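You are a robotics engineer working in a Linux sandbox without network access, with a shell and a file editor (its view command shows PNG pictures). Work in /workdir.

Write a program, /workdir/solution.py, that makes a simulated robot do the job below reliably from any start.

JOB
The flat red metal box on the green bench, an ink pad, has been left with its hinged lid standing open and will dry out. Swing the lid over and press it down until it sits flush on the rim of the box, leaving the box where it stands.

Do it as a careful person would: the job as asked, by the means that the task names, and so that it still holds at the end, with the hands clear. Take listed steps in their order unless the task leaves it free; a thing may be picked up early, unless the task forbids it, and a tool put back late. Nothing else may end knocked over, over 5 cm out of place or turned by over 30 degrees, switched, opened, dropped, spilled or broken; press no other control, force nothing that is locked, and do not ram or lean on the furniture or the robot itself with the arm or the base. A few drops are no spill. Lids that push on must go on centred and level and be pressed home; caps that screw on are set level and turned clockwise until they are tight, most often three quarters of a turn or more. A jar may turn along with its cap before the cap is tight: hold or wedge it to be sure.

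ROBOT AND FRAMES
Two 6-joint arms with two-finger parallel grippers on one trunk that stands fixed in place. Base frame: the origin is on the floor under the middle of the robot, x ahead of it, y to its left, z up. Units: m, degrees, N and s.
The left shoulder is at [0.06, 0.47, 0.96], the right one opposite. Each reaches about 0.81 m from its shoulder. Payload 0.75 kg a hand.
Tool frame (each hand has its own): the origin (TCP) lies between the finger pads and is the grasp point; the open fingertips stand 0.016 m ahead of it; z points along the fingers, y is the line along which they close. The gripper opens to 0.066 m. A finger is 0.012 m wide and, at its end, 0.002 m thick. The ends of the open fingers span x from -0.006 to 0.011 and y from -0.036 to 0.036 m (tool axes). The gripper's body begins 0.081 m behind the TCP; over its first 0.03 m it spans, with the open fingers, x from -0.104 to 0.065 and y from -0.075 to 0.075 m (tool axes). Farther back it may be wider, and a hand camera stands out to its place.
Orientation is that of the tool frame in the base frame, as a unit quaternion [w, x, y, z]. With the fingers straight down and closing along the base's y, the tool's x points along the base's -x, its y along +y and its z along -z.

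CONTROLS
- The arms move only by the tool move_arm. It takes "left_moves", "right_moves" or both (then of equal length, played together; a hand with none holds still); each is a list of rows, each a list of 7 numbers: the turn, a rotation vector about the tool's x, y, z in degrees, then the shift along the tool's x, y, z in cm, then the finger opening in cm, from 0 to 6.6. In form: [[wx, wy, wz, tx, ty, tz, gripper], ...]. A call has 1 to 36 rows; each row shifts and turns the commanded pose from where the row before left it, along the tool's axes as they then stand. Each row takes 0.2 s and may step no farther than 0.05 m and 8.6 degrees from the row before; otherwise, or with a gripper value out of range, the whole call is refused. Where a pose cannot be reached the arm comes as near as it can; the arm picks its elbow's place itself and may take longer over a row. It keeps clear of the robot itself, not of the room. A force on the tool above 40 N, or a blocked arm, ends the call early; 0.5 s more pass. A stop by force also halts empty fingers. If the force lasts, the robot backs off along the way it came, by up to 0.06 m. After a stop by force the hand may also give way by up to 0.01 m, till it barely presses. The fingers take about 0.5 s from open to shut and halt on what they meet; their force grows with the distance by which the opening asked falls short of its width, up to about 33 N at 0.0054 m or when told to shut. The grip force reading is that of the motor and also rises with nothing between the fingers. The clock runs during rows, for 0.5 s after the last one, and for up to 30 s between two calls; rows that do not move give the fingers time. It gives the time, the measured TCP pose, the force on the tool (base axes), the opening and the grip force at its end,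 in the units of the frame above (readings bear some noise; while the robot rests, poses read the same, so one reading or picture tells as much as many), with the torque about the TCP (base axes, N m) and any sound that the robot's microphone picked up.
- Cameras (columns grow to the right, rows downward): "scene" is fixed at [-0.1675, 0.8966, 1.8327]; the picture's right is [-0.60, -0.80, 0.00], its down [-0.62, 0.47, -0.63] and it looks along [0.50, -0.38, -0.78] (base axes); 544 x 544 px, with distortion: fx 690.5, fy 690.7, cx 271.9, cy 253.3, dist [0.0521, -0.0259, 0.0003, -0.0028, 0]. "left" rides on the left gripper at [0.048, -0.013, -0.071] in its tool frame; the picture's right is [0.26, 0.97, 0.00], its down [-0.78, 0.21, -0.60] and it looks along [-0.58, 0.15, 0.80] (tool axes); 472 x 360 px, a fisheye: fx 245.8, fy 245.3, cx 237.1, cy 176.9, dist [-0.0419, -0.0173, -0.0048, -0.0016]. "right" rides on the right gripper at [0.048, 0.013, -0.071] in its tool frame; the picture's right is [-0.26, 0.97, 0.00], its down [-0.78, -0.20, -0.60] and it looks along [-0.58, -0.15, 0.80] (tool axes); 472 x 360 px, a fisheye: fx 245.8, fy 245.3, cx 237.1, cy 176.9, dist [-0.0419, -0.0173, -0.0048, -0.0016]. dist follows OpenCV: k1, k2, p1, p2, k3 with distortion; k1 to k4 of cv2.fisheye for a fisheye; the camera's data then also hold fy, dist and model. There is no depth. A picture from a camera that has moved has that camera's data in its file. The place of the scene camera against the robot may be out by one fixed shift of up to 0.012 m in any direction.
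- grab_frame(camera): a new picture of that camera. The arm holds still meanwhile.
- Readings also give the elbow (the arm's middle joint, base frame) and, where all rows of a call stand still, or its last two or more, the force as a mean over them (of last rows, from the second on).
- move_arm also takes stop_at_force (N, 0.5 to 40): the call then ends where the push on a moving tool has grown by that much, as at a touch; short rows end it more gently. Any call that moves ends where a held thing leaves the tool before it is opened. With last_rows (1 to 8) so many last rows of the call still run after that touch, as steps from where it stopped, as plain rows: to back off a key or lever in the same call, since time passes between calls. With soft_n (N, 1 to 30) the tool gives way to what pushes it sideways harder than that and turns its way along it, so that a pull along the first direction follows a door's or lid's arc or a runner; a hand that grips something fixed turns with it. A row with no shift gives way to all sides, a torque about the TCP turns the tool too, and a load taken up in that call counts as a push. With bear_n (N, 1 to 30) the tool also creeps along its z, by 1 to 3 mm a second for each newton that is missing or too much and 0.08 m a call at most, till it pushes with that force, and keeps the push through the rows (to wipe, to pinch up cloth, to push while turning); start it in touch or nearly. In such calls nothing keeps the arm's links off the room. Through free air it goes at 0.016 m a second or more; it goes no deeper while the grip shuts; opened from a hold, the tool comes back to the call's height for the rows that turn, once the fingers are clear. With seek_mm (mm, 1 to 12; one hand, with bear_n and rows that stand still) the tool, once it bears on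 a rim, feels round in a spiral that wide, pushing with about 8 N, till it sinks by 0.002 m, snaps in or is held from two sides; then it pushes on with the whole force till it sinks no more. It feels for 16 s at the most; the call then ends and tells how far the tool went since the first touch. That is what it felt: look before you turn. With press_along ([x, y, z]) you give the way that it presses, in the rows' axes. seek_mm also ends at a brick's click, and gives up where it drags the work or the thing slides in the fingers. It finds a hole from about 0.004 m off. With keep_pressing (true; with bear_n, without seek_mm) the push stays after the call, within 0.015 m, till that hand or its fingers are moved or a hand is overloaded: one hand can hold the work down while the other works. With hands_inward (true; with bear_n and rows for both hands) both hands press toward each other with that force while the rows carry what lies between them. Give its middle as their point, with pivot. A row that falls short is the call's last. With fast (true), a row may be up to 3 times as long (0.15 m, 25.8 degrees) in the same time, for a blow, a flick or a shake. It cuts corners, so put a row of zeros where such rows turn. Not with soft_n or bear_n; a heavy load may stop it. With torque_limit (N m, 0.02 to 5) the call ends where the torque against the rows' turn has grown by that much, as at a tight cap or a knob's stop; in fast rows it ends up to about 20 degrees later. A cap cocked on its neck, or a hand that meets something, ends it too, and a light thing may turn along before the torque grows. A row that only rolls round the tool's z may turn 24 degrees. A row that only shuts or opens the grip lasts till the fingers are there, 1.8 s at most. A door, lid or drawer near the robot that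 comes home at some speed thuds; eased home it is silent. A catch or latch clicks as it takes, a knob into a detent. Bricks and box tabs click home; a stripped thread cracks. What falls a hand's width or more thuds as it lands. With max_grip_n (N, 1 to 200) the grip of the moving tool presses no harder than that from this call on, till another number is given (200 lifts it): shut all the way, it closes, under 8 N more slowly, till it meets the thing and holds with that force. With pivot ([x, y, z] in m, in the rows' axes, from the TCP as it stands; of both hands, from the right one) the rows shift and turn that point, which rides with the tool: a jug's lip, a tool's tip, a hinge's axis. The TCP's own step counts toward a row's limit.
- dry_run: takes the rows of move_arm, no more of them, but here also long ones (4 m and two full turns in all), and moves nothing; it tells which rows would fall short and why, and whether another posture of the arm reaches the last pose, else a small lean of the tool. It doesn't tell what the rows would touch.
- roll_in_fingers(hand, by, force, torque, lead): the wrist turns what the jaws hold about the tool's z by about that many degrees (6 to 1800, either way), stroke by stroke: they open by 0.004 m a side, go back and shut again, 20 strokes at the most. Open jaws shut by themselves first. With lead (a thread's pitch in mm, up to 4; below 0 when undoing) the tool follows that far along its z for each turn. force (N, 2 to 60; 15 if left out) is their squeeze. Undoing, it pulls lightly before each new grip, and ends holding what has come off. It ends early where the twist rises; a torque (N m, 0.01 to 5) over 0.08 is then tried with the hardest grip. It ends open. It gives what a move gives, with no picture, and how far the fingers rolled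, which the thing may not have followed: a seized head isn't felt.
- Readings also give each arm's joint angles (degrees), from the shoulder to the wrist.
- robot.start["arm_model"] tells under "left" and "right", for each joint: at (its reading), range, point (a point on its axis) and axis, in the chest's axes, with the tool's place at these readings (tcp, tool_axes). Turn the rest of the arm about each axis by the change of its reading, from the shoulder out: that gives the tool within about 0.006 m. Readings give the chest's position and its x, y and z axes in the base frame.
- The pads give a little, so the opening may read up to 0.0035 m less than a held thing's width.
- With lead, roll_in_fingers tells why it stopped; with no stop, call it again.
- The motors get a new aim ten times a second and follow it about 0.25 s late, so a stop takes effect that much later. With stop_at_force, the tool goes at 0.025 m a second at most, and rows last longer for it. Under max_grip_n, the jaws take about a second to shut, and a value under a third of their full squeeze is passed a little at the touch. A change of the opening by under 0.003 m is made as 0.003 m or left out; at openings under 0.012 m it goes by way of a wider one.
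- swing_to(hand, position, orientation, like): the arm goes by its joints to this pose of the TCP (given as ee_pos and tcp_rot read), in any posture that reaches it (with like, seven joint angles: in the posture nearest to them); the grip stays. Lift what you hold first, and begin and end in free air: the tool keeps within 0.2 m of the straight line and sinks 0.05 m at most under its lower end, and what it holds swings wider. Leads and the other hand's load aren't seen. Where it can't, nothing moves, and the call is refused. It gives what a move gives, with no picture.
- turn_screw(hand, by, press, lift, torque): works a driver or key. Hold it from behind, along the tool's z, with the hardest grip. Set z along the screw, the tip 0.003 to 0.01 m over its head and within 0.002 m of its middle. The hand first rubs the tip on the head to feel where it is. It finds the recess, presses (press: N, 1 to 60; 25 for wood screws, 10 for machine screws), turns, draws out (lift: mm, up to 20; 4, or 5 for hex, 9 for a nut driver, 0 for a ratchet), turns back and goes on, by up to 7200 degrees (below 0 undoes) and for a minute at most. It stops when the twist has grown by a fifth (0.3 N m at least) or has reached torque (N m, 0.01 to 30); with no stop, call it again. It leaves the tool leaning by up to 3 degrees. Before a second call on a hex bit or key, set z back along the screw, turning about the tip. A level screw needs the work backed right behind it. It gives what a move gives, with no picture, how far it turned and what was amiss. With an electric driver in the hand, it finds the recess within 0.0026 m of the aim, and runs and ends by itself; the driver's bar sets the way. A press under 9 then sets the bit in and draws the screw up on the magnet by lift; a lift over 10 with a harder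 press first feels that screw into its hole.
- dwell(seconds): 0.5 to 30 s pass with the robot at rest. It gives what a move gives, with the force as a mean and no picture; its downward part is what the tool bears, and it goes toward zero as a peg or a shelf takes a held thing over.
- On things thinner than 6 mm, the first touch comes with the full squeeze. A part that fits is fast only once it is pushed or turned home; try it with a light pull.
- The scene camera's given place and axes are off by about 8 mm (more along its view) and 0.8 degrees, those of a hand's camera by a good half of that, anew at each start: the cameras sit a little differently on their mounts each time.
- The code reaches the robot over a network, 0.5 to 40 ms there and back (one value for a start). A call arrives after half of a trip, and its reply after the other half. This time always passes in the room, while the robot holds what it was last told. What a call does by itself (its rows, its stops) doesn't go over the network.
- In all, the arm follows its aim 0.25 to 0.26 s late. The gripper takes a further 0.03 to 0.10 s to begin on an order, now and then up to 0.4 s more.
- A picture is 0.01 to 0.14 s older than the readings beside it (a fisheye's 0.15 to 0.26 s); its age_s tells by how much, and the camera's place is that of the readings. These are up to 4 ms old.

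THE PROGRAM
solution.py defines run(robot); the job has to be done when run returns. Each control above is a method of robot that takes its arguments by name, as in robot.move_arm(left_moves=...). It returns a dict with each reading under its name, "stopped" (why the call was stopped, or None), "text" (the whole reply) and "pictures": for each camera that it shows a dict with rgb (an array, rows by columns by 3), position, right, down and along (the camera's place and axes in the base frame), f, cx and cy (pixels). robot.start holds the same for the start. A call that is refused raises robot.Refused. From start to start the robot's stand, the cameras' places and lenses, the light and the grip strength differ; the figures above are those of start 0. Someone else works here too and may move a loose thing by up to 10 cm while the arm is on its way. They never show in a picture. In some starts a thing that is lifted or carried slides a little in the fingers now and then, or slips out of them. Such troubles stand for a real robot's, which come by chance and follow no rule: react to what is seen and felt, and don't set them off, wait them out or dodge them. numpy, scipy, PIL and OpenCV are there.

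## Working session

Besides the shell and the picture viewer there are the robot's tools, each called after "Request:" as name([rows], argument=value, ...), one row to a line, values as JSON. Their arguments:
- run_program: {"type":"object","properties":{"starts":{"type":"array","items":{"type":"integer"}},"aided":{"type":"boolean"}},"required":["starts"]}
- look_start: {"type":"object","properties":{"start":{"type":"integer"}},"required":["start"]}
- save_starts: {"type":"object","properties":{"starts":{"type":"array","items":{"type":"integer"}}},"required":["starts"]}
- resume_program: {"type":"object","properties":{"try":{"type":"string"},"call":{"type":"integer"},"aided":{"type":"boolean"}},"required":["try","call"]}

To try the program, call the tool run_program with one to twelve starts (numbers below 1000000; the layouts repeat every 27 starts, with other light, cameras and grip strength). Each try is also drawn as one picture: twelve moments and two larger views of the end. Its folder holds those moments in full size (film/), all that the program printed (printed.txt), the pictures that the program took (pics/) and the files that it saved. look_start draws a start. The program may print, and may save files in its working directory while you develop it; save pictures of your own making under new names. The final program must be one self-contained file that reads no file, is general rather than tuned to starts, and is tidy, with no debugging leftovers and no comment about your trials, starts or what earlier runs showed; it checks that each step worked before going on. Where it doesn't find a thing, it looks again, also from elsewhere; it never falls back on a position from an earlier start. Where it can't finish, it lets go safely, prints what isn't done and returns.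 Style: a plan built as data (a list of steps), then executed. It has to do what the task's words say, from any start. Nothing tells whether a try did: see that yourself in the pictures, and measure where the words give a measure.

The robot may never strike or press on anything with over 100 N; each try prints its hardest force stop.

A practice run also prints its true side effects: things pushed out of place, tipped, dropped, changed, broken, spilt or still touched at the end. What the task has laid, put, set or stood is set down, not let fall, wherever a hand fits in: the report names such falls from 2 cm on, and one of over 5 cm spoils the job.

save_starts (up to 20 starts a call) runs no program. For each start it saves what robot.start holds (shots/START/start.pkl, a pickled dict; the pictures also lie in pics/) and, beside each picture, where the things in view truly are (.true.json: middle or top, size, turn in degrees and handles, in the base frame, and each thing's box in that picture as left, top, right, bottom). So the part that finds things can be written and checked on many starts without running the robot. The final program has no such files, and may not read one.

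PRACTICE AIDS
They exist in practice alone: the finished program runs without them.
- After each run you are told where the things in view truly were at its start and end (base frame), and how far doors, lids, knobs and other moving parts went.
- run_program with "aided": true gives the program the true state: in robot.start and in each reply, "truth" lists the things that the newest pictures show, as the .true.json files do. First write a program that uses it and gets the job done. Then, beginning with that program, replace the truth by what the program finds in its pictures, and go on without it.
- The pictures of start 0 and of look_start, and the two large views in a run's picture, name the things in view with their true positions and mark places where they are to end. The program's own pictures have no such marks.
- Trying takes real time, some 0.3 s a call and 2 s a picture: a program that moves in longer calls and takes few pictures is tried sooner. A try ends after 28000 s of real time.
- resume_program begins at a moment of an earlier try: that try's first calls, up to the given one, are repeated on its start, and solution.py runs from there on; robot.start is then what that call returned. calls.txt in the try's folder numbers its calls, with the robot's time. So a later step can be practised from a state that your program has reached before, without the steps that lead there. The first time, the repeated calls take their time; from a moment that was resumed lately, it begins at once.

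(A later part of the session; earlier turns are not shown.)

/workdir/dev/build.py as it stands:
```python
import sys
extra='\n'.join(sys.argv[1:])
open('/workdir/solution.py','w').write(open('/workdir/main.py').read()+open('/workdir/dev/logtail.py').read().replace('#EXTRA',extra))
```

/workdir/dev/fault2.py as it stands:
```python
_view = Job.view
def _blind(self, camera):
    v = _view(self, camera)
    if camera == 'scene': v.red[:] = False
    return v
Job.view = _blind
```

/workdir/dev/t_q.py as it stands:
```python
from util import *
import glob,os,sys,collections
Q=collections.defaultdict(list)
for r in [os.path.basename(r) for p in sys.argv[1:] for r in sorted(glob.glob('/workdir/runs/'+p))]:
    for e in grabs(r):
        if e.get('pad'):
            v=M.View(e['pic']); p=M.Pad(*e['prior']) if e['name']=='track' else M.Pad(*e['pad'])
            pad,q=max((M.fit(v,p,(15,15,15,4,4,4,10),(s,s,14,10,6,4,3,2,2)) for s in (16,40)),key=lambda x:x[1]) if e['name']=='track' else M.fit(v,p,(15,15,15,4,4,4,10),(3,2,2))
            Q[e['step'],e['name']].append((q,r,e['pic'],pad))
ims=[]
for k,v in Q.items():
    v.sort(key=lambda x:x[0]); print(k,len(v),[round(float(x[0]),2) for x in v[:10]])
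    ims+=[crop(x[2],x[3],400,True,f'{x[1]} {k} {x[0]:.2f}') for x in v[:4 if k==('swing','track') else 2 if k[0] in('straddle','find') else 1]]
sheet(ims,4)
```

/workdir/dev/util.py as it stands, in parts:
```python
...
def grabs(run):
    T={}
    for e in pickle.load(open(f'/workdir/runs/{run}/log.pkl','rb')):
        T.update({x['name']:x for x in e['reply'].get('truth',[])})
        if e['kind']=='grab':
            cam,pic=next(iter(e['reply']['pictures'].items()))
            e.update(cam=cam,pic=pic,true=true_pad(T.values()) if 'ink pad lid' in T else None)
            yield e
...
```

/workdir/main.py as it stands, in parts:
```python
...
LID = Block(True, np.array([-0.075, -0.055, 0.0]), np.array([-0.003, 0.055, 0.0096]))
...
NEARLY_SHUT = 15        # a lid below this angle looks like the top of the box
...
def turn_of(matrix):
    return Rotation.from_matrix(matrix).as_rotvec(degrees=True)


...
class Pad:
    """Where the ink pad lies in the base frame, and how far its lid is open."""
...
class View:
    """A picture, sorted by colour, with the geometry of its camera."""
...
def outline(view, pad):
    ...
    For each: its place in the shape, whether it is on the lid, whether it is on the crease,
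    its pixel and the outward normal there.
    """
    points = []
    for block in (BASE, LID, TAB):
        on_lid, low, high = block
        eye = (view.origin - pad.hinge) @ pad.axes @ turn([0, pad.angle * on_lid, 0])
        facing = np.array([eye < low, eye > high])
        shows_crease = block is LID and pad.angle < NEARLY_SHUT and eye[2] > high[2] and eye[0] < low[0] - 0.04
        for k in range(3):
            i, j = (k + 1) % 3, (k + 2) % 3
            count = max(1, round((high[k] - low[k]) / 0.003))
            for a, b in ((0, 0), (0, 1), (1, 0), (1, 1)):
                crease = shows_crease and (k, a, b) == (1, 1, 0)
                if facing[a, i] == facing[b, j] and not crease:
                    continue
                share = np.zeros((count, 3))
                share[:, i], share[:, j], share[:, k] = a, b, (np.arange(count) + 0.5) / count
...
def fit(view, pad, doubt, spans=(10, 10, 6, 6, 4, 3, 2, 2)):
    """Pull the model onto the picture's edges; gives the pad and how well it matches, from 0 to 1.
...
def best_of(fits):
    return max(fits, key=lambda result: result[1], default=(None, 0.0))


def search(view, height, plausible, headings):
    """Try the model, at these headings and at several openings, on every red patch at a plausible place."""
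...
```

Request:
run_program(starts=[100,101,102,103,104,105,106,107,108,109,110,114])

```text
start 100: the program ran to its end; ended at 43 s after 28 calls; force stops 0; side effects: none; picture: runs/011_start100/film.png
truly, at the start (base frame, m): ink pad lid middle [0.56, 0.01, 0.803], turned to 110.4 degrees (shut 0.0, open 120.0); ink pad middle [0.5, 0.012, 0.765], turned -92.0 degrees
truly, at the end (base frame, m): ink pad lid middle [0.498, 0.012, 0.775], turned to -0.0 degrees (shut 0.0, open 120.0); ink pad middle [0.5, 0.012, 0.765], turned -92.0 degrees; round sticker middle [0.716, -0.103, 0.76], turned -22.0 degrees; tape strip middle [0.668, -0.166, 0.76], turned -92.0 degrees; module holder middle [0.661, 0.407, 0.775], turned -89.0 degrees
truly, parts that move: ink pad lid turns from 0 (shut) to 120 (open) degrees: 110.4 at the start, -0 to 110.4 on the way, -0 at the end
The lid is shut and sits flush.

start 101: the program ran to its end; ended at 41 s after 27 calls; force stops 0; side effects: none; picture: runs/011_start101/film.png
truly, at the start (base frame, m): ink pad lid middle [0.51, 0.032, 0.803], turned to 110.4 degrees (shut 0.0, open 120.0); ink pad middle [0.45, 0.03, 0.765], turned -88.0 degrees; tape strip middle [0.631, -0.136, 0.76], turned -88.0 degrees
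truly, at the end (base frame, m): ink pad lid middle [0.449, 0.03, 0.775], turned to -0.0 degrees (shut 0.0, open 120.0); ink pad middle [0.45, 0.03, 0.765], turned -88.0 degrees; tape strip middle [0.631, -0.136, 0.76], turned -88.0 degrees; module holder middle [0.584, 0.435, 0.775], turned -85.0 degrees
truly, parts that move: ink pad lid turns from 0 (shut) to 120 (open) degrees: 110.4 at the start, -0 to 110.4 on the way, -0 at the end
The lid is shut and sits flush.

start 102: the program ran to its end; ended at 43 s after 29 calls; force stops 0; side effects: none; picture: runs/011_start102/film.png
truly, at the start (base frame, m): ink pad lid middle [0.486, 0.058, 0.803], turned to 110.4 degrees (shut 0.0, open 120.0); ink pad middle [0.426, 0.06, 0.765], turned -91.0 degrees; tape strip middle [0.595, -0.117, 0.76], turned -92.0 degrees; torn foam tray middle [0.686, -0.274, 0.767], turned -95.0 degrees; auto-feed screwdriver middle [0.534, -0.443, 0.782], turned -141.0 degrees; screwdriver trigger middle [0.492, -0.494, 0.803], turned to -0.0 degrees (shut 0.0, open 3.0); clear screw tube middle [0.554, -0.49, 0.823]; module holder middle [0.585, 0.456, 0.775], turned -88.0 degrees; screwdriver direction switch middle [0.442, -0.529, 0.8], slid to -0.004 (shut -0.004, open 0.004)
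truly, at the end (base frame, m): ink pad lid middle [0.425, 0.059, 0.775], turned to -0.0 degrees (shut 0.0, open 120.0); ink pad middle [0.426, 0.059, 0.765], turned -91.0 degrees; tape strip middle [0.595, -0.117, 0.76], turned -92.0 degrees; screwdriver direction switch middle [0.442, -0.529, 0.8], slid to -0.004 (shut -0.004, open 0.004); screwdriver trigger middle [0.492, -0.494, 0.803], turned to -0.0 degrees (shut 0.0, open 3.0); auto-feed screwdriver middle [0.534, -0.443, 0.782], turned -141.0 degrees; module holder middle [0.585, 0.456, 0.775], turned -88.0 degrees; clear screw tube middle [0.554, -0.49, 0.823]
truly, parts that move: ink pad lid turns from 0 (shut) to 120 (open) degrees: 110.4 at the start, -0 to 110.4 on the way, -0 at the end; screwdriver trigger turns from 0 (shut) to 3 (open) degrees: -0 at the start, -0 to -0 on the way, -0 at the end; screwdriver direction switch slides from -4 (shut) to 4 (open) mm: -4 at the start, -4 to -4 on the way, -4 at the end
The lid is shut and sits flush.

start 103: the program ran to its end; ended at 44 s after 29 calls; force stops 0; side effects: none; picture: runs/011_start103/film.png
truly, at the start (base frame, m): ink pad lid middle [0.523, -0.001, 0.803], turned to 110.4 degrees (shut 0.0, open 120.0); ink pad middle [0.463, -0.001, 0.765], turned -90.0 degrees; tape strip middle [0.636, -0.175, 0.76], turned -91.0 degrees; auto-feed screwdriver middle [0.582, -0.502, 0.782], turned -140.0 degrees; torn foam tray middle [0.731, -0.33, 0.767], turned -94.0 degrees; screwdriver direction switch middle [0.491, -0.589, 0.8], slid to -0.004 (shut -0.004, open 0.004); clear screw tube middle [0.602, -0.549, 0.823]
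truly, at the end (base frame, m): ink pad lid middle [0.462, -0.001, 0.775], turned to -0.0 degrees (shut 0.0, open 120.0); ink pad middle [0.463, -0.001, 0.765], turned -90.0 degrees; tape strip middle [0.636, -0.175, 0.76], turned -91.0 degrees
truly, parts that move: ink pad lid turns from 0 (shut) to 120 (open) degrees: 110.4 at the start, -0 to 110.4 on the way, -0 at the end; screwdriver direction switch slides from -4 (shut) to 4 (open) mm: -4 at the start, -4 to -4 on the way, -4 at the end
The lid is shut and sits flush.

start 104: the program ran to its end; ended at 45 s after 29 calls; force stops 0; side effects: none; picture: runs/011_start104/film.png
truly, at the start (base frame, m): ink pad lid middle [0.534, 0.015, 0.803], turned to 110.4 degrees (shut 0.0, open 120.0); ink pad middle [0.474, 0.014, 0.765], turned -89.0 degrees; tape strip middle [0.651, -0.156, 0.76], turned -90.0 degrees; round sticker middle [0.696, -0.091, 0.76], turned -19.0 degrees
truly, at the end (base frame, m): ink pad lid middle [0.473, 0.015, 0.775], turned to -0.0 degrees (shut 0.0, open 120.0); ink pad middle [0.474, 0.015, 0.765], turned -89.0 degrees; round sticker middle [0.696, -0.091, 0.76], turned -19.0 degrees; tape strip middle [0.651, -0.156, 0.76], turned -90.0 degrees; module holder middle [0.618, 0.417, 0.775], turned -86.0 degrees
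truly, parts that move: ink pad lid turns from 0 (shut) to 120 (open) degrees: 110.4 at the start, -0 to 110.4 on the way, -0 at the end
The lid is shut and sits flush.

start 105: the program ran to its end; ended at 43 s after 28 calls; force stops 0; side effects: none; picture: runs/011_start105/film.png
truly, at the start (base frame, m): ink pad lid middle [0.529, -0.1, 0.803], turned to 110.4 degrees (shut 0.0, open 120.0); ink pad middle [0.469, -0.093, 0.765], turned -97.0 degrees; tape strip middle [0.621, -0.285, 0.76], turned -97.0 degrees; separator door middle [0.661, -0.647, 0.974], turned to 0.0 degrees (shut 0.0, open 110.0); auto-feed screwdriver middle [0.53, -0.604, 0.782], turned -147.0 degrees; clear screw tube middle [0.544, -0.653, 0.823]; screwdriver trigger middle [0.483, -0.65, 0.803], turned to -0.0 degrees (shut 0.0, open 3.0); torn foam tray middle [0.697, -0.45, 0.767], turned -100.0 degrees; round sticker middle [0.675, -0.227, 0.76], turned -27.0 degrees; screwdriver direction switch middle [0.43, -0.68, 0.8], slid to -0.004 (shut -0.004, open 0.004); module holder middle [0.666, 0.286, 0.775], turned -94.0 degrees
truly, at the end (base frame, m): ink pad lid middle [0.468, -0.093, 0.775], turned to -0.0 degrees (shut 0.0, open 120.0); ink pad middle [0.469, -0.093, 0.765], turned -97.0 degrees; tape strip middle [0.621, -0.285, 0.76], turned -97.0 degrees; round sticker middle [0.675, -0.227, 0.76], turned -27.0 degrees; torn foam tray middle [0.697, -0.45, 0.767], turned -100.0 degrees
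truly, parts that move: ink pad lid turns from 0 (shut) to 120 (open) degrees: 110.4 at the start, -0 to 110.4 on the way, -0 at the end; separator door turns from 0 (shut) to 110 (open) degrees: 0 at the start, 0 to 0 on the way, 0 at the end; screwdriver trigger turns from 0 (shut) to 3 (open) degrees: -0 at the start, -0 to -0 on the way, -0 at the end; screwdriver direction switch slides from -4 (shut) to 4 (open) mm: -4 at the start, -4 to -4 on the way, -4 at the end
The lid is shut and sits flush.

start 106: the program ran to its end; ended at 45 s after 29 calls; force stops 0; side effects: none; picture: runs/011_start106/film.png
truly, at the start (base frame, m): ink pad lid middle [0.556, -0.005, 0.803], turned to 110.4 degrees (shut 0.0, open 120.0); ink pad middle [0.497, 0.002, 0.765], turned -97.0 degrees; tape strip middle [0.648, -0.191, 0.76], turned -97.0 degrees
truly, at the end (base frame, m): ink pad lid middle [0.495, 0.002, 0.775], turned to -0.0 degrees (shut 0.0, open 120.0); ink pad middle [0.497, 0.002, 0.765], turned -97.0 degrees; tape strip middle [0.648, -0.191, 0.76], turned -97.0 degrees; torn foam tray middle [0.724, -0.356, 0.767], turned -100.0 degrees
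truly, parts that move: ink pad lid turns from 0 (shut) to 120 (open) degrees: 110.4 at the start, -0 to 110.4 on the way, -0 at the end
The lid is shut and sits flush.

start 107: the program ran to its end; ended at 41 s after 28 calls; force stops 0; side effects: none; picture: runs/011_start107/film.png
truly, at the start (base frame, m): ink pad lid middle [0.515, -0.015, 0.803], turned to 110.4 degrees (shut 0.0, open 120.0); ink pad middle [0.456, -0.011, 0.765], turned -94.0 degrees; tape strip middle [0.616, -0.196, 0.76], turned -95.0 degrees; torn foam tray middle [0.7, -0.357, 0.767], turned -98.0 degrees; auto-feed screwdriver middle [0.54, -0.519, 0.782], turned -144.0 degrees
truly, at the end (base frame, m): ink pad lid middle [0.455, -0.011, 0.775], turned to -0.0 degrees (shut 0.0, open 120.0); ink pad middle [0.456, -0.011, 0.765], turned -94.0 degrees; tape strip middle [0.616, -0.196, 0.76], turned -95.0 degrees; round sticker middle [0.667, -0.135, 0.76], turned -24.0 degrees; torn foam tray middle [0.7, -0.357, 0.767], turned -98.0 degrees
truly, parts that move: ink pad lid turns from 0 (shut) to 120 (open) degrees: 110.4 at the start, -0 to 110.4 on the way, -0 at the end
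The lid is shut and sits flush.

start 108: the program ran to its end; ended at 42 s after 26 calls; force stops 0; side effects: none; picture: runs/011_start108/film.png
truly, at the start (base frame, m): ink pad lid middle [0.58, 0.736, 0.803], turned to 110.4 degrees (shut 0.0, open 120.0); module holder middle [0.386, 1.097, 0.775], turned -46.0 degrees
truly, at the end (base frame, m): ink pad lid middle [0.534, 0.696, 0.775], turned to -0.0 degrees (shut 0.0, open 120.0); ink pad middle [0.535, 0.697, 0.765], turned -49.0 degrees; tape strip middle [0.779, 0.68, 0.76], turned -50.0 degrees; round sticker middle [0.772, 0.758, 0.76], turned 21.0 degrees
truly, parts that move: ink pad lid turns from 0 (shut) to 120 (open) degrees: 110.4 at the start, -0 to 110.4 on the way, -0 at the end
The lid is shut and sits flush.

start 109: the program ran to its end; ended at 43 s after 27 calls; force stops 0; side effects: none; picture: runs/011_start109/film.png
truly, at the start (base frame, m): ink pad lid middle [0.627, 0.698, 0.803], turned to 110.4 degrees (shut 0.0, open 120.0); module holder middle [0.429, 1.057, 0.775], turned -45.0 degrees
truly, at the end (base frame, m): ink pad lid middle [0.581, 0.658, 0.775], turned to -0.0 degrees (shut 0.0, open 120.0); ink pad middle [0.582, 0.659, 0.765], turned -48.0 degrees; tape strip middle [0.826, 0.645, 0.76], turned -49.0 degrees; round sticker middle [0.818, 0.723, 0.76], turned 22.0 degrees
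truly, parts that move: ink pad lid turns from 0 (shut) to 120 (open) degrees: 110.4 at the start, -0 to 110.4 on the way, -0 at the end
The lid is shut and sits flush.

start 110: the program ran to its end; ended at 40 s after 25 calls; force stops 0; side effects: none; picture: runs/011_start110/film.png
truly, at the start (base frame, m): ink pad lid middle [0.482, 0.776, 0.803], turned to 110.4 degrees (shut 0.0, open 120.0)
truly, at the end (base frame, m): ink pad lid middle [0.438, 0.734, 0.775], turned to -0.0 degrees (shut 0.0, open 120.0); ink pad middle [0.439, 0.734, 0.765], turned -45.0 degrees; tape strip middle [0.684, 0.733, 0.76], turned -46.0 degrees; round sticker middle [0.672, 0.811, 0.76], turned 25.0 degrees
truly, parts that move: ink pad lid turns from 0 (shut) to 120 (open) degrees: 110.4 at the start, -0 to 110.4 on the way, -0 at the end
The lid is shut and sits flush.

start 114: the program ran to its end; ended at 42 s after 27 calls; force stops 0; side effects: none; picture: runs/011_start114/film.png
truly, at the start (base frame, m): ink pad lid middle [0.57, -0.721, 0.803], turned to 110.4 degrees (shut 0.0, open 120.0); screwdriver direction switch middle [0.098, -1.072, 0.8], slid to -0.004 (shut -0.004, open 0.004); screwdriver trigger middle [0.157, -1.087, 0.803], turned to -0.0 degrees (shut 0.0, open 3.0); auto-feed screwdriver middle [0.223, -1.086, 0.782], turned 169.0 degrees; clear screw tube middle [0.199, -1.131, 0.823]; tape strip middle [0.509, -0.919, 0.76], turned -141.0 degrees; separator door middle [0.288, -1.208, 0.974], turned to 0.0 degrees (shut 0.0, open 110.0); ink pad middle [0.532, -0.675, 0.765], turned -141.0 degrees; torn foam tray middle [0.45, -1.09, 0.767], turned -144.0 degrees
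truly, at the end (base frame, m): ink pad lid middle [0.531, -0.674, 0.775], turned to -0.0 degrees (shut 0.0, open 120.0); ink pad middle [0.532, -0.675, 0.765], turned -141.0 degrees; tape strip middle [0.509, -0.919, 0.76], turned -141.0 degrees; round sticker middle [0.588, -0.913, 0.76], turned -71.0 degrees
truly, parts that move: ink pad lid turns from 0 (shut) to 120 (open) degrees: 110.4 at the start, -0 to 110.4 on the way, -0 at the end; screwdriver direction switch slides from -4 (shut) to 4 (open) mm: -4 at the start, -4 to -4 on the way, -4 at the end; screwdriver trigger turns from 0 (shut) to 3 (open) degrees: -0 at the start, -0 to -0 on the way, -0 at the end; separator door turns from 0 (shut) to 110 (open) degrees: 0 at the start, 0 to 0 on the way, 0 at the end
The lid is shut and sits flush.
```

View /workdir/runs/011_start106/film.png

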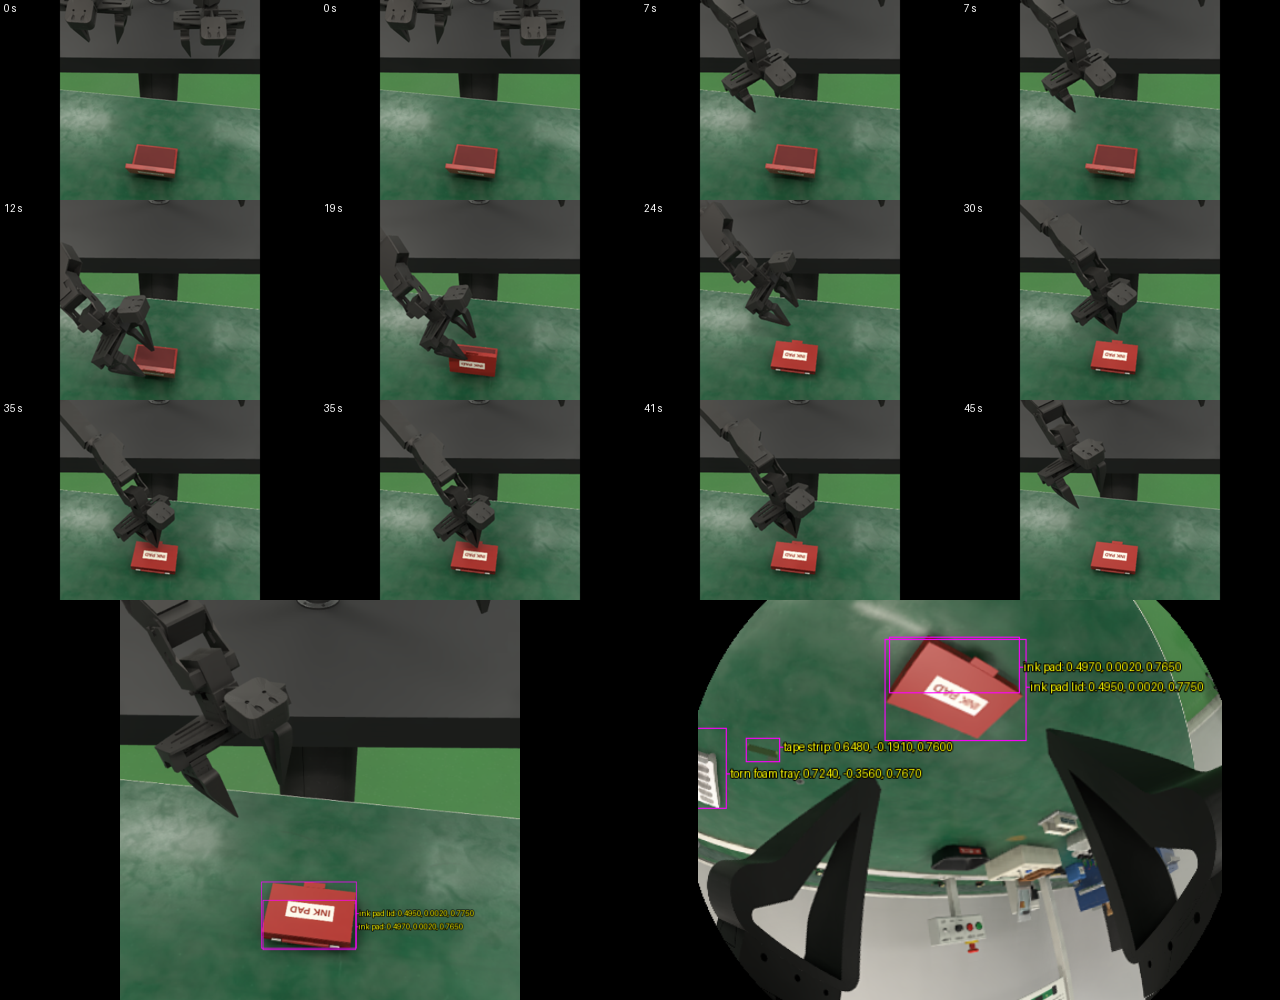

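```bash
cd /workdir && python3 - <<'E'
s=open('main.py').read()
a="        shows_crease = block is LID and pad.angle < NEARLY_SHUT and eye[2] > high[2] and eye[0] < low[0] - 0.04\n"
assert a in s
s=s.replace(a,"        from_the_front = eye[2] > high[2] and eye[0] < low[0] - 0.04\n        shows_crease = block is LID and pad.angle < NEARLY_SHUT and from_the_front\n")
open('main.py','w').write(s)
E
python3 dev/build.py && python3 -c "import solution"
```

```text
(no output)
```

Request:
run_program(starts=[48211,90517,133702,207788,315009,402266,518843,620071,733190,845526,901334,987650])

```text
start 48211: the program ran to its end; ended at 42 s after 28 calls; force stops 0; side effects: none; picture: runs/012_start48211/film.png
truly, at the start (base frame, m): ink pad lid middle [0.498, 0.005, 0.803], turned to 110.4 degrees (shut 0.0, open 120.0); ink pad middle [0.438, 0.007, 0.765], turned -91.0 degrees; module holder middle [0.597, 0.403, 0.775], turned -88.0 degrees; tape strip middle [0.608, -0.17, 0.76], turned -92.0 degrees
truly, at the end (base frame, m): ink pad lid middle [0.437, 0.007, 0.775], turned to -0.0 degrees (shut 0.0, open 120.0); ink pad middle [0.438, 0.007, 0.765], turned -91.0 degrees; tape strip middle [0.608, -0.17, 0.76], turned -92.0 degrees; round sticker middle [0.656, -0.107, 0.76], turned -21.0 degrees; module holder middle [0.597, 0.403, 0.775], turned -88.0 degrees
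truly, parts that move: ink pad lid turns from 0 (shut) to 120 (open) degrees: 110.4 at the start, -0 to 110.4 on the way, -0 at the end
The lid is shut and sits flush.
maxF 26 straddle heard [('press', 'click', 10.6)]

start 90517: the program ran to its end; ended at 44 s after 29 calls; force stops 0; side effects: none; picture: runs/012_start90517/film.png
truly, at the start (base frame, m): ink pad lid middle [0.514, 0.014, 0.803], turned to 110.4 degrees (shut 0.0, open 120.0); ink pad middle [0.453, 0.014, 0.765], turned -90.0 degrees; tape strip middle [0.627, -0.159, 0.76], turned -91.0 degrees; module holder middle [0.604, 0.413, 0.775], turned -87.0 degrees
truly, at the end (base frame, m): ink pad lid middle [0.452, 0.014, 0.775], turned to -0.0 degrees (shut 0.0, open 120.0); ink pad middle [0.453, 0.014, 0.765], turned -90.0 degrees; tape strip middle [0.627, -0.159, 0.76], turned -91.0 degrees; module holder middle [0.604, 0.413, 0.775], turned -87.0 degrees
truly, parts that move: ink pad lid turns from 0 (shut) to 120 (open) degrees: 110.4 at the start, -0 to 110.4 on the way, -0 at the end
The lid is shut and sits flush.
maxF 23 straddle heard [('press', 'click', 15.5)]

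start 133702: the program ran to its end; ended at 45 s after 30 calls; force stops 0; side effects: none; picture: runs/012_start133702/film.png
truly, at the start (base frame, m): ink pad lid middle [0.556, -0.005, 0.803], turned to 110.4 degrees (shut 0.0, open 120.0); ink pad middle [0.497, 0.002, 0.765], turned -97.0 degrees; module holder middle [0.694, 0.381, 0.775], turned -94.0 degrees; tape strip middle [0.648, -0.191, 0.76], turned -97.0 degrees
truly, at the end (base frame, m): ink pad lid middle [0.496, 0.002, 0.775], turned to -0.0 degrees (shut 0.0, open 120.0); ink pad middle [0.497, 0.002, 0.765], turned -97.0 degrees; tape strip middle [0.648, -0.191, 0.76], turned -97.0 degrees; round sticker middle [0.702, -0.133, 0.76], turned -27.0 degrees
truly, parts that move: ink pad lid turns from 0 (shut) to 120 (open) degrees: 110.4 at the start, -0 to 110.4 on the way, -0 at the end
The lid is shut and sits flush.
maxF 24 straddle heard [('press', 'click', 10.2)]

start 207788: the program ran to its end; ended at 43 s after 28 calls; force stops 0; side effects: none; picture: runs/012_start207788/film.png
truly, at the start (base frame, m): ink pad lid middle [0.534, 0.015, 0.803], turned to 110.4 degrees (shut 0.0, open 120.0); ink pad middle [0.474, 0.014, 0.765], turned -89.0 degrees; tape strip middle [0.651, -0.156, 0.76], turned -90.0 degrees; module holder middle [0.618, 0.417, 0.775], turned -86.0 degrees
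truly, at the end (base frame, m): ink pad lid middle [0.473, 0.015, 0.775], turned to -0.0 degrees (shut 0.0, open 120.0); ink pad middle [0.474, 0.015, 0.765], turned -89.0 degrees; tape strip middle [0.651, -0.156, 0.76], turned -90.0 degrees; module holder middle [0.618, 0.417, 0.775], turned -86.0 degrees
truly, parts that move: ink pad lid turns from 0 (shut) to 120 (open) degrees: 110.4 at the start, -0 to 110.4 on the way, -0 at the end
The lid is shut and sits flush.
maxF 30 straddle heard [('press', 'click', 13.4)]

start 315009: the program ran to its end; ended at 43 s after 27 calls; force stops 0; side effects: none; picture: runs/012_start315009/film.png
truly, at the start (base frame, m): ink pad lid middle [0.58, 0.736, 0.803], turned to 110.4 degrees (shut 0.0, open 120.0); module holder middle [0.386, 1.097, 0.775], turned -46.0 degrees
truly, at the end (base frame, m): ink pad lid middle [0.534, 0.696, 0.775], turned to -0.0 degrees (shut 0.0, open 120.0); ink pad middle [0.535, 0.697, 0.765], turned -49.0 degrees; tape strip middle [0.779, 0.68, 0.76], turned -50.0 degrees; round sticker middle [0.772, 0.758, 0.76], turned 21.0 degrees
truly, parts that move: ink pad lid turns from 0 (shut) to 120 (open) degrees: 110.4 at the start, -0 to 110.4 on the way, -0 at the end
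The lid is shut and sits flush.
maxF 28 straddle heard [('press', 'click', 11.6)]

start 402266: the program ran to its end; ended at 46 s after 30 calls; force stops 0; side effects: none; picture: runs/012_start402266/film.png
truly, at the start (base frame, m): ink pad lid middle [0.51, 0.032, 0.803], turned to 110.4 degrees (shut 0.0, open 120.0); ink pad middle [0.45, 0.03, 0.765], turned -88.0 degrees; tape strip middle [0.631, -0.136, 0.76], turned -88.0 degrees; module holder middle [0.584, 0.435, 0.775], turned -85.0 degrees
truly, at the end (base frame, m): ink pad lid middle [0.449, 0.03, 0.775], turned to -0.0 degrees (shut 0.0, open 120.0); ink pad middle [0.451, 0.03, 0.765], turned -88.0 degrees; tape strip middle [0.631, -0.136, 0.76], turned -88.0 degrees; module holder middle [0.584, 0.435, 0.775], turned -85.0 degrees
truly, parts that move: ink pad lid turns from 0 (shut) to 120 (open) degrees: 110.4 at the start, -0 to 110.4 on the way, -0 at the end
The lid is shut and sits flush.
maxF 28 press heard [('press', 'click', 12.5)]

start 518843: the program ran to its end; ended at 45 s after 29 calls; force stops 0; side effects: none; picture: runs/012_start518843/film.png
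truly, at the start (base frame, m): ink pad lid middle [0.556, -0.019, 0.803], turned to 110.4 degrees (shut 0.0, open 120.0); ink pad middle [0.496, -0.014, 0.765], turned -95.0 degrees; tape strip middle [0.655, -0.201, 0.76], turned -95.0 degrees
truly, at the end (base frame, m): ink pad lid middle [0.495, -0.014, 0.775], turned to -0.0 degrees (shut 0.0, open 120.0); ink pad middle [0.496, -0.014, 0.765], turned -95.0 degrees; tape strip middle [0.655, -0.201, 0.76], turned -95.0 degrees; round sticker middle [0.707, -0.141, 0.76], turned -25.0 degrees
truly, parts that move: ink pad lid turns from 0 (shut) to 120 (open) degrees: 110.4 at the start, -0 to 110.4 on the way, -0 at the end
The lid is shut and sits flush.
maxF 26 swing heard [('press', 'click', 10.4)]

start 620071: the program ran to its end; ended at 44 s after 28 calls; force stops 0; side effects: none; picture: runs/012_start620071/film.png
truly, at the start (base frame, m): ink pad lid middle [0.498, 0.005, 0.803], turned to 110.4 degrees (shut 0.0, open 120.0); ink pad middle [0.438, 0.007, 0.765], turned -91.0 degrees; tape strip middle [0.608, -0.17, 0.76], turned -92.0 degrees
truly, at the end (base frame, m): ink pad lid middle [0.437, 0.007, 0.775], turned to -0.0 degrees (shut 0.0, open 120.0); ink pad middle [0.438, 0.007, 0.765], turned -91.0 degrees; tape strip middle [0.608, -0.17, 0.76], turned -92.0 degrees; module holder middle [0.597, 0.403, 0.775], turned -88.0 degrees
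truly, parts that move: ink pad lid turns from 0 (shut) to 120 (open) degrees: 110.4 at the start, -0 to 110.4 on the way, -0 at the end
The lid is shut and sits flush.
maxF 27 straddle heard [('press', 'click', 12.7)]

start 733190: the program ran to its end; ended at 40 s after 26 calls; force stops 0; side effects: none; picture: runs/012_start733190/film.png
truly, at the start (base frame, m): ink pad lid middle [0.524, -0.045, 0.803], turned to 110.4 degrees (shut 0.0, open 120.0); ink pad middle [0.464, -0.041, 0.765], turned -94.0 degrees; tape strip middle [0.626, -0.225, 0.76], turned -94.0 degrees; round sticker middle [0.676, -0.164, 0.76], turned -24.0 degrees; module holder middle [0.641, 0.348, 0.775], turned -91.0 degrees; auto-feed screwdriver middle [0.551, -0.548, 0.782], turned -144.0 degrees; screwdriver trigger middle [0.507, -0.597, 0.803], turned to -0.0 degrees (shut 0.0, open 3.0)
truly, at the end (base frame, m): ink pad lid middle [0.463, -0.041, 0.775], turned to -0.0 degrees (shut 0.0, open 120.0); ink pad middle [0.464, -0.041, 0.765], turned -94.0 degrees; tape strip middle [0.626, -0.225, 0.76], turned -94.0 degrees; round sticker middle [0.676, -0.164, 0.76], turned -24.0 degrees
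truly, parts that move: ink pad lid turns from 0 (shut) to 120 (open) degrees: 110.4 at the start, -0 to 110.4 on the way, -0 at the end; screwdriver trigger turns from 0 (shut) to 3 (open) degrees: -0 at the start, -0 to -0 on the way, -0 at the end
The lid is shut and sits flush.
maxF 27 press heard [('press', 'click', 16.6)]

start 845526: the program ran to its end; ended at 44 s after 29 calls; force stops 0; side effects: none; picture: runs/012_start845526/film.png
truly, at the start (base frame, m): ink pad lid middle [0.486, 0.058, 0.803], turned to 110.4 degrees (shut 0.0, open 120.0); ink pad middle [0.425, 0.06, 0.765], turned -91.0 degrees; module holder middle [0.585, 0.456, 0.775], turned -88.0 degrees; tape strip middle [0.595, -0.117, 0.76], turned -92.0 degrees
truly, at the end (base frame, m): ink pad lid middle [0.425, 0.059, 0.775], turned to -0.0 degrees (shut 0.0, open 120.0); ink pad middle [0.426, 0.059, 0.765], turned -91.0 degrees; tape strip middle [0.595, -0.117, 0.76], turned -92.0 degrees; module holder middle [0.585, 0.456, 0.775], turned -88.0 degrees
truly, parts that move: ink pad lid turns from 0 (shut) to 120 (open) degrees: 110.4 at the start, -0 to 110.4 on the way, -0 at the end
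The lid is shut and sits flush.
maxF 26 straddle heard [('press', 'click', 11.9)]

start 901334: the program ran to its end; ended at 45 s after 30 calls; force stops 0; side effects: none; picture: runs/012_start901334/film.png
truly, at the start (base frame, m): ink pad lid middle [0.51, 0.032, 0.803], turned to 110.4 degrees (shut 0.0, open 120.0); ink pad middle [0.45, 0.03, 0.765], turned -88.0 degrees; module holder middle [0.584, 0.435, 0.775], turned -85.0 degrees
truly, at the end (base frame, m): ink pad lid middle [0.449, 0.03, 0.775], turned to -0.0 degrees (shut 0.0, open 120.0); ink pad middle [0.45, 0.03, 0.765], turned -88.0 degrees; tape strip middle [0.631, -0.136, 0.76], turned -88.0 degrees; module holder middle [0.584, 0.435, 0.775], turned -85.0 degrees
truly, parts that move: ink pad lid turns from 0 (shut) to 120 (open) degrees: 110.4 at the start, -0 to 110.4 on the way, -0 at the end
The lid is shut and sits flush.
maxF 26 straddle heard [('press', 'click', 11.0)]

start 987650: the program ran to its end; ended at 44 s after 29 calls; force stops 0; side effects: none; picture: runs/012_start987650/film.png
truly, at the start (base frame, m): ink pad lid middle [0.535, -0.097, 0.803], turned to 110.4 degrees (shut 0.0, open 120.0); ink pad middle [0.475, -0.092, 0.765], turned -95.0 degrees; module holder middle [0.66, 0.293, 0.775], turned -92.0 degrees; tape strip middle [0.633, -0.28, 0.76], turned -96.0 degrees
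truly, at the end (base frame, m): ink pad lid middle [0.474, -0.092, 0.775], turned to -0.0 degrees (shut 0.0, open 120.0); ink pad middle [0.475, -0.092, 0.765], turned -95.0 degrees; tape strip middle [0.633, -0.28, 0.76], turned -96.0 degrees
truly, parts that move: ink pad lid turns from 0 (shut) to 120 (open) degrees: 110.4 at the start, -0 to 110.4 on the way, -0 at the end
The lid is shut and sits flush.
maxF 26 press heard [('press', 'click', 10.1)]
```

Request:
run_program(starts=[1000,1001,1003,1005,1006,1007,1008,1009,1010,1017,1018,1024])

```text
start 1000: the program ran to its end; ended at 42 s after 26 calls; force stops 0; side effects: none; picture: runs/013_start1000/film.png
truly, at the start (base frame, m): ink pad lid middle [0.627, 0.698, 0.803], turned to 110.4 degrees (shut 0.0, open 120.0); module holder middle [0.429, 1.057, 0.775], turned -45.0 degrees
truly, at the end (base frame, m): ink pad lid middle [0.581, 0.658, 0.775], turned to -0.0 degrees (shut 0.0, open 120.0); ink pad middle [0.582, 0.659, 0.765], turned -48.0 degrees; tape strip middle [0.826, 0.645, 0.76], turned -49.0 degrees
truly, parts that move: ink pad lid turns from 0 (shut) to 120 (open) degrees: 110.4 at the start, -0 to 110.4 on the way, -0 at the end
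The lid is shut and sits flush.
maxF 27 straddle heard [('press', 'click', 14.1)]

start 1001: the program ran to its end; ended at 42 s after 27 calls; force stops 0; side effects: none; picture: runs/013_start1001/film.png
truly, at the start (base frame, m): ink pad lid middle [0.482, 0.776, 0.803], turned to 110.4 degrees (shut 0.0, open 120.0); ink pad middle [0.439, 0.734, 0.765], turned -45.0 degrees
truly, at the end (base frame, m): ink pad lid middle [0.439, 0.733, 0.775], turned to -0.0 degrees (shut 0.0, open 120.0); ink pad middle [0.439, 0.734, 0.765], turned -45.0 degrees; round sticker middle [0.672, 0.811, 0.76], turned 25.0 degrees
truly, parts that move: ink pad lid turns from 0 (shut) to 120 (open) degrees: 110.4 at the start, -0 to 110.4 on the way, -0 at the end
The lid is shut and sits flush.
maxF 21 straddle heard [('press', 'click', 12.4)]

start 1003: the program ran to its end; ended at 40 s after 25 calls; force stops 0; side effects: none; picture: runs/013_start1003/film.png
truly, at the start (base frame, m): ink pad lid middle [0.585, 0.727, 0.803], turned to 110.4 degrees (shut 0.0, open 120.0); module holder middle [0.335, 1.052, 0.775], turned -37.0 degrees; ink pad middle [0.547, 0.681, 0.765], turned -40.0 degrees
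truly, at the end (base frame, m): ink pad lid middle [0.546, 0.68, 0.775], turned to -0.0 degrees (shut 0.0, open 120.0); ink pad middle [0.547, 0.681, 0.765], turned -40.0 degrees; tape strip middle [0.791, 0.704, 0.76], turned -40.0 degrees; round sticker middle [0.771, 0.781, 0.76], turned 30.0 degrees; module holder middle [0.335, 1.052, 0.775], turned -37.0 degrees
truly, parts that move: ink pad lid turns from 0 (shut) to 120 (open) degrees: 110.4 at the start, -0 to 110.4 on the way, -0 at the end
The lid is shut and sits flush.
maxF 26 press heard [('press', 'click', 17.3)]

start 1005: the program ran to its end; ended at 43 s after 27 calls; force stops 0; side effects: none; picture: runs/013_start1005/film.png
truly, at the start (base frame, m): ink pad lid middle [0.57, -0.721, 0.803], turned to 110.4 degrees (shut 0.0, open 120.0); ink pad middle [0.532, -0.675, 0.765], turned -141.0 degrees
truly, at the end (base frame, m): ink pad lid middle [0.531, -0.674, 0.775], turned to -0.0 degrees (shut 0.0, open 120.0); ink pad middle [0.532, -0.675, 0.765], turned -141.0 degrees; tape strip middle [0.509, -0.919, 0.76], turned -141.0 degrees; round sticker middle [0.588, -0.913, 0.76], turned -71.0 degrees
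truly, parts that move: ink pad lid turns from 0 (shut) to 120 (open) degrees: 110.4 at the start, -0 to 110.4 on the way, -0 at the end
The lid is shut and sits flush.
maxF 27 straddle heard [('press', 'click', 10.8)]

start 1006: the program ran to its end; ended at 43 s after 28 calls; force stops 0; side effects: none; picture: runs/013_start1006/film.png
truly, at the start (base frame, m): ink pad lid middle [0.601, 0.701, 0.803], turned to 110.4 degrees (shut 0.0, open 120.0); module holder middle [0.363, 1.036, 0.775], turned -39.0 degrees; pass tub middle [0.238, 1.195, 0.777], turned -45.0 degrees
truly, at the end (base frame, m): ink pad lid middle [0.56, 0.656, 0.775], turned to -0.0 degrees (shut 0.0, open 120.0); ink pad middle [0.561, 0.657, 0.765], turned -42.0 degrees; tape strip middle [0.805, 0.67, 0.76], turned -42.0 degrees; round sticker middle [0.788, 0.747, 0.76], turned 28.0 degrees
truly, parts that move: ink pad lid turns from 0 (shut) to 120 (open) degrees: 110.4 at the start, -0 to 110.4 on the way, -0 at the end
The lid is shut and sits flush.
maxF 28 straddle heard [('press', 'click', 10.4)]

start 1007: the program ran to its end; ended at 41 s after 26 calls; force stops 0; side effects: none; picture: runs/013_start1007/film.png
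truly, at the start (base frame, m): ink pad lid middle [0.638, 0.679, 0.803], turned to 110.4 degrees (shut 0.0, open 120.0); module holder middle [0.437, 1.036, 0.775], turned -45.0 degrees
truly, at the end (base frame, m): ink pad lid middle [0.593, 0.638, 0.775], turned to -0.0 degrees (shut 0.0, open 120.0); ink pad middle [0.594, 0.639, 0.765], turned -48.0 degrees; tape strip middle [0.839, 0.627, 0.76], turned -48.0 degrees; round sticker middle [0.83, 0.706, 0.76], turned 22.0 degrees
truly, parts that move: ink pad lid turns from 0 (shut) to 120 (open) degrees: 110.4 at the start, -0 to 110.4 on the way, -0 at the end
The lid is shut and sits flush.
maxF 24 straddle heard [('press', 'click', 8.3)]

start 1008: the program ran to its end; ended at 42 s after 26 calls; force stops 0; side effects: none; picture: runs/013_start1008/film.png
truly, at the start (base frame, m): ink pad lid middle [0.595, 0.728, 0.803], turned to 110.4 degrees (shut 0.0, open 120.0)
truly, at the end (base frame, m): ink pad lid middle [0.548, 0.69, 0.775], turned to -0.0 degrees (shut 0.0, open 120.0); ink pad middle [0.549, 0.691, 0.765], turned -51.0 degrees; tape strip middle [0.792, 0.665, 0.76], turned -52.0 degrees; round sticker middle [0.788, 0.744, 0.76], turned 19.0 degrees
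truly, parts that move: ink pad lid turns from 0 (shut) to 120 (open) degrees: 110.4 at the start, -0 to 110.4 on the way, -0 at the end
The lid is shut and sits flush.
maxF 29 straddle heard [('press', 'click', 15.2)]

start 1009: the program ran to its end; ended at 43 s after 28 calls; force stops 0; side effects: none; picture: runs/013_start1009/film.png
truly, at the start (base frame, m): ink pad lid middle [0.546, 0.027, 0.803], turned to 110.4 degrees (shut 0.0, open 120.0); ink pad middle [0.486, 0.032, 0.765], turned -95.0 degrees; tape strip middle [0.644, -0.155, 0.76], turned -95.0 degrees; round sticker middle [0.696, -0.095, 0.76], turned -25.0 degrees; module holder middle [0.669, 0.417, 0.775], turned -92.0 degrees
truly, at the end (base frame, m): ink pad lid middle [0.485, 0.032, 0.775], turned to -0.0 degrees (shut 0.0, open 120.0); ink pad middle [0.486, 0.032, 0.765], turned -95.0 degrees; round sticker middle [0.696, -0.095, 0.76], turned -25.0 degrees; tape strip middle [0.644, -0.155, 0.76], turned -95.0 degrees; module holder middle [0.669, 0.417, 0.775], turned -92.0 degrees
truly, parts that move: ink pad lid turns from 0 (shut) to 120 (open) degrees: 110.4 at the start, -0 to 110.4 on the way, -0 at the end
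The lid is shut and sits flush.
maxF 28 straddle heard [('press', 'click', 11.3)]

start 1010: the program ran to its end; ended at 45 s after 29 calls; force stops 0; side effects: none; picture: runs/013_start1010/film.png
truly, at the start (base frame, m): ink pad lid middle [0.556, -0.019, 0.803], turned to 110.4 degrees (shut 0.0, open 120.0); ink pad middle [0.496, -0.014, 0.765], turned -95.0 degrees; tape strip middle [0.655, -0.201, 0.76], turned -95.0 degrees; round sticker middle [0.707, -0.141, 0.76], turned -25.0 degrees; auto-feed screwdriver middle [0.576, -0.523, 0.782], turned -145.0 degrees; torn foam tray middle [0.737, -0.363, 0.767], turned -98.0 degrees
truly, at the end (base frame, m): ink pad lid middle [0.495, -0.014, 0.775], turned to -0.0 degrees (shut 0.0, open 120.0); ink pad middle [0.496, -0.014, 0.765], turned -95.0 degrees; tape strip middle [0.655, -0.201, 0.76], turned -95.0 degrees; round sticker middle [0.707, -0.141, 0.76], turned -25.0 degrees
truly, parts that move: ink pad lid turns from 0 (shut) to 120 (open) degrees: 110.4 at the start, -0 to 110.4 on the way, -0 at the end
The lid is shut and sits flush.
maxF 31 straddle heard [('press', 'click', 12.3)]

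start 1017: the program ran to its end; ended at 44 s after 29 calls; force stops 0; side effects: none; picture: runs/013_start1017/film.png
truly, at the start (base frame, m): ink pad lid middle [0.505, -0.029, 0.803], turned to 110.4 degrees (shut 0.0, open 120.0); ink pad middle [0.445, -0.028, 0.765], turned -91.0 degrees; tape strip middle [0.615, -0.204, 0.76], turned -92.0 degrees; module holder middle [0.604, 0.369, 0.775], turned -88.0 degrees; torn foam tray middle [0.706, -0.361, 0.767], turned -95.0 degrees
truly, at the end (base frame, m): ink pad lid middle [0.444, -0.028, 0.775], turned to -0.0 degrees (shut 0.0, open 120.0); ink pad middle [0.445, -0.028, 0.765], turned -91.0 degrees; tape strip middle [0.615, -0.204, 0.76], turned -92.0 degrees; module holder middle [0.604, 0.369, 0.775], turned -88.0 degrees
truly, parts that move: ink pad lid turns from 0 (shut) to 120 (open) degrees: 110.4 at the start, -0 to 110.4 on the way, -0 at the end
The lid is shut and sits flush.
maxF 29 press heard [('press', 'click', 11.6)]

start 1018: the program ran to its end; ended at 44 s after 29 calls; force stops 0; side effects: none; picture: runs/013_start1018/film.png
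truly, at the start (base frame, m): ink pad lid middle [0.56, 0.01, 0.803], turned to 110.4 degrees (shut 0.0, open 120.0); ink pad middle [0.5, 0.012, 0.765], turned -92.0 degrees; module holder middle [0.661, 0.407, 0.775], turned -89.0 degrees
truly, at the end (base frame, m): ink pad lid middle [0.498, 0.012, 0.775], turned to -0.0 degrees (shut 0.0, open 120.0); ink pad middle [0.499, 0.012, 0.765], turned -92.0 degrees; round sticker middle [0.716, -0.103, 0.76], turned -22.0 degrees; tape strip middle [0.668, -0.166, 0.76], turned -92.0 degrees; module holder middle [0.661, 0.407, 0.775], turned -89.0 degrees
truly, parts that move: ink pad lid turns from 0 (shut) to 120 (open) degrees: 110.4 at the start, -0 to 110.4 on the way, -0 at the end
The lid is shut and sits flush.
maxF 28 straddle heard [('press', 'click', 8.7)]

start 1024: the program ran to its end; ended at 44 s after 28 calls; force stops 0; side effects: none; picture: runs/013_start1024/film.png
truly, at the start (base frame, m): ink pad lid middle [0.556, -0.005, 0.803], turned to 110.4 degrees (shut 0.0, open 120.0); ink pad middle [0.497, 0.002, 0.765], turned -97.0 degrees; tape strip middle [0.648, -0.191, 0.76], turned -97.0 degrees
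truly, at the end (base frame, m): ink pad lid middle [0.496, 0.002, 0.775], turned to -0.0 degrees (shut 0.0, open 120.0); ink pad middle [0.497, 0.002, 0.765], turned -97.0 degrees; tape strip middle [0.648, -0.191, 0.76], turned -97.0 degrees; round sticker middle [0.702, -0.133, 0.76], turned -27.0 degrees; torn foam tray middle [0.724, -0.356, 0.767], turned -100.0 degrees
truly, parts that move: ink pad lid turns from 0 (shut) to 120 (open) degrees: 110.4 at the start, -0 to 110.4 on the way, -0 at the end
The lid is shut and sits flush.
maxF 24 swing heard [('press', 'click', 11.4)]
```

```bash
cd /workdir/dev && python3 t_q.py '01[23]_*' && grep -h -A2 -e '-- inspect' ../runs/01[23]_*/log.txt | grep SEEN | awk '{printf "%s ",$6}' && echo && cat > t_light.py <<'E'
from util import *
import glob,os,sys,collections
from multiprocessing import Pool
V={'dark':[.65]*3,'bright':[1.35]*3,'warm':[1.12,1,.85],'cool':[.88,1,1.15],'green':[.92,1.08,.92],'pink':[1.08,.92,1.08]}
def one(r):
    out=[]
    for e in grabs(r):
        ref=M.Pad(*e['pad'])
        for k,g in V.items():
            v=M.View({**e['pic'],'rgb':np.clip(e['pic']['rgb']*np.array(g),0,255).astype(np.uint8)})
            if e['name']=='track':
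                pad,q=M.best_of(M.fit(v,M.Pad(*e['prior']),(15,15,15,4,4,4,.2 if e['step']=='press' and e['prior'][2]<15 else 10),(s,s,14,10,6,4,3,2,2)) for s in (16,40)); need=.55
            elif e['cam']=='scene':
                pad,q=M.search(v,.77,lambda p:min(np.linalg.norm(p-[0.06,s,0.96]) for s in(.47,-.47))<0.9,range(0,360,15)); need=.5
            else:
                h=range(0,360,15) if e['step']=='survey' else M.turn_of(e['prior'][1])[2]+np.arange(-75,76,15)
                pad,q=M.search(v,.77,lambda p:np.linalg.norm(p-ref.middle)<.2,h); need=.7
            d=np.linalg.norm(pad.hinge-ref.hinge)*1000 if pad else 999; a=abs(pad.angle-ref.angle) if pad else 999
            bad=q<need or d>(40 if e['cam']=='scene' else 6) or (e['step']=='inspect' and a>.6)
            out.append((bad,r,e['step'],e['name'],k,round(q,2),round(d),round(a,1)))
    return out
R=[os.path.basename(r) for r in sorted(glob.glob('/workdir/runs/01[23]_*'))]
res=sum(Pool(min(8,os.cpu_count())).map(one,R),[])
bad=[x for x in res if x[0]]; print(len(bad),'of',len(res))
for x in bad[:45]: print(*x[1:])
E
OMP_NUM_THREADS=1 OPENBLAS_NUM_THREADS=1 timeout 550 python3 t_light.py
```

```text
('find', 'search') 24 [0.79, 0.83, 0.86, 0.86, 0.89, 0.94, 0.96, 0.96, 0.97, 0.97]
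('survey', 'search') 24 [0.97, 0.97, 0.98, 0.98, 0.99, 0.99, 0.99, 0.99, 0.99, 0.99]
('straddle', 'track') 72 [0.93, 0.93, 0.94, 0.95, 0.96, 0.96, 0.96, 0.97, 0.97, 0.97]
('swing', 'track') 24 [0.94, 0.94, 0.94, 0.94, 0.95, 0.96, 0.96, 0.96, 0.96, 0.96]
('swing', 'search') 24 [0.91, 0.91, 0.92, 0.92, 0.93, 0.94, 0.94, 0.95, 0.95, 0.95]
('press', 'track') 24 [0.77, 0.83, 0.87, 0.89, 0.9, 0.92, 0.94, 0.95, 0.95, 0.95]
('inspect', 'track') 24 [0.88, 0.91, 0.94, 0.97, 0.97, 0.97, 0.97, 0.98, 0.98, 0.98]
0.2 -0.1 0.3 0.0 -0.1 -0.2 -0.3 0.1 0.2 0.1 0.1 0.1 -0.1 0.0 0.2 0.3 0.3 0.0 0.1 0.1 -0.2 -0.1 0.3 0.1 
2 of 1296
012_start207788 find search dark 0.91 72 133.6
012_start620071 inspect track cool 0.82 1 0.6
```

```bash
cd /workdir && python3 dev/build.py "$(sed "s/if camera == 'scene': //" dev/fault2.py)" "ATTEMPTS = 2" && python3 -c "import solution"
```

```text
(no output)
```

Request:
run_program(starts=[2], aided=true)

```text
start 2: the program ran to its end; ended at 45 s after 34 calls; force stops 0; side effects: none; picture: runs/014_start2/film.png
truly, at the start (base frame, m): ink pad lid middle [0.482, 0.776, 0.803], turned to 110.4 degrees (shut 0.0, open 120.0); ink pad middle [0.439, 0.734, 0.765], turned -45.0 degrees
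truly, at the end (base frame, m): ink pad lid middle [0.482, 0.776, 0.803], turned to 110.4 degrees (shut 0.0, open 120.0); ink pad middle [0.439, 0.734, 0.765], turned -45.0 degrees
truly, parts that move: ink pad lid turns from 0 (shut) to 120 (open) degrees: 110.4 at the start, 110.4 to 110.4 on the way, 110.4 at the end
Could not find the ink pad: the ink pad is nowhere in sight.
Could not find the ink pad: the ink pad is nowhere in sight.
Not done: find the ink pad; make room for the nearer arm; measure the pad from the hand; set the fingers astride the lid; swing the lid over; press the lid home; see that the lid is flush.
maxF 16 find heard []
```

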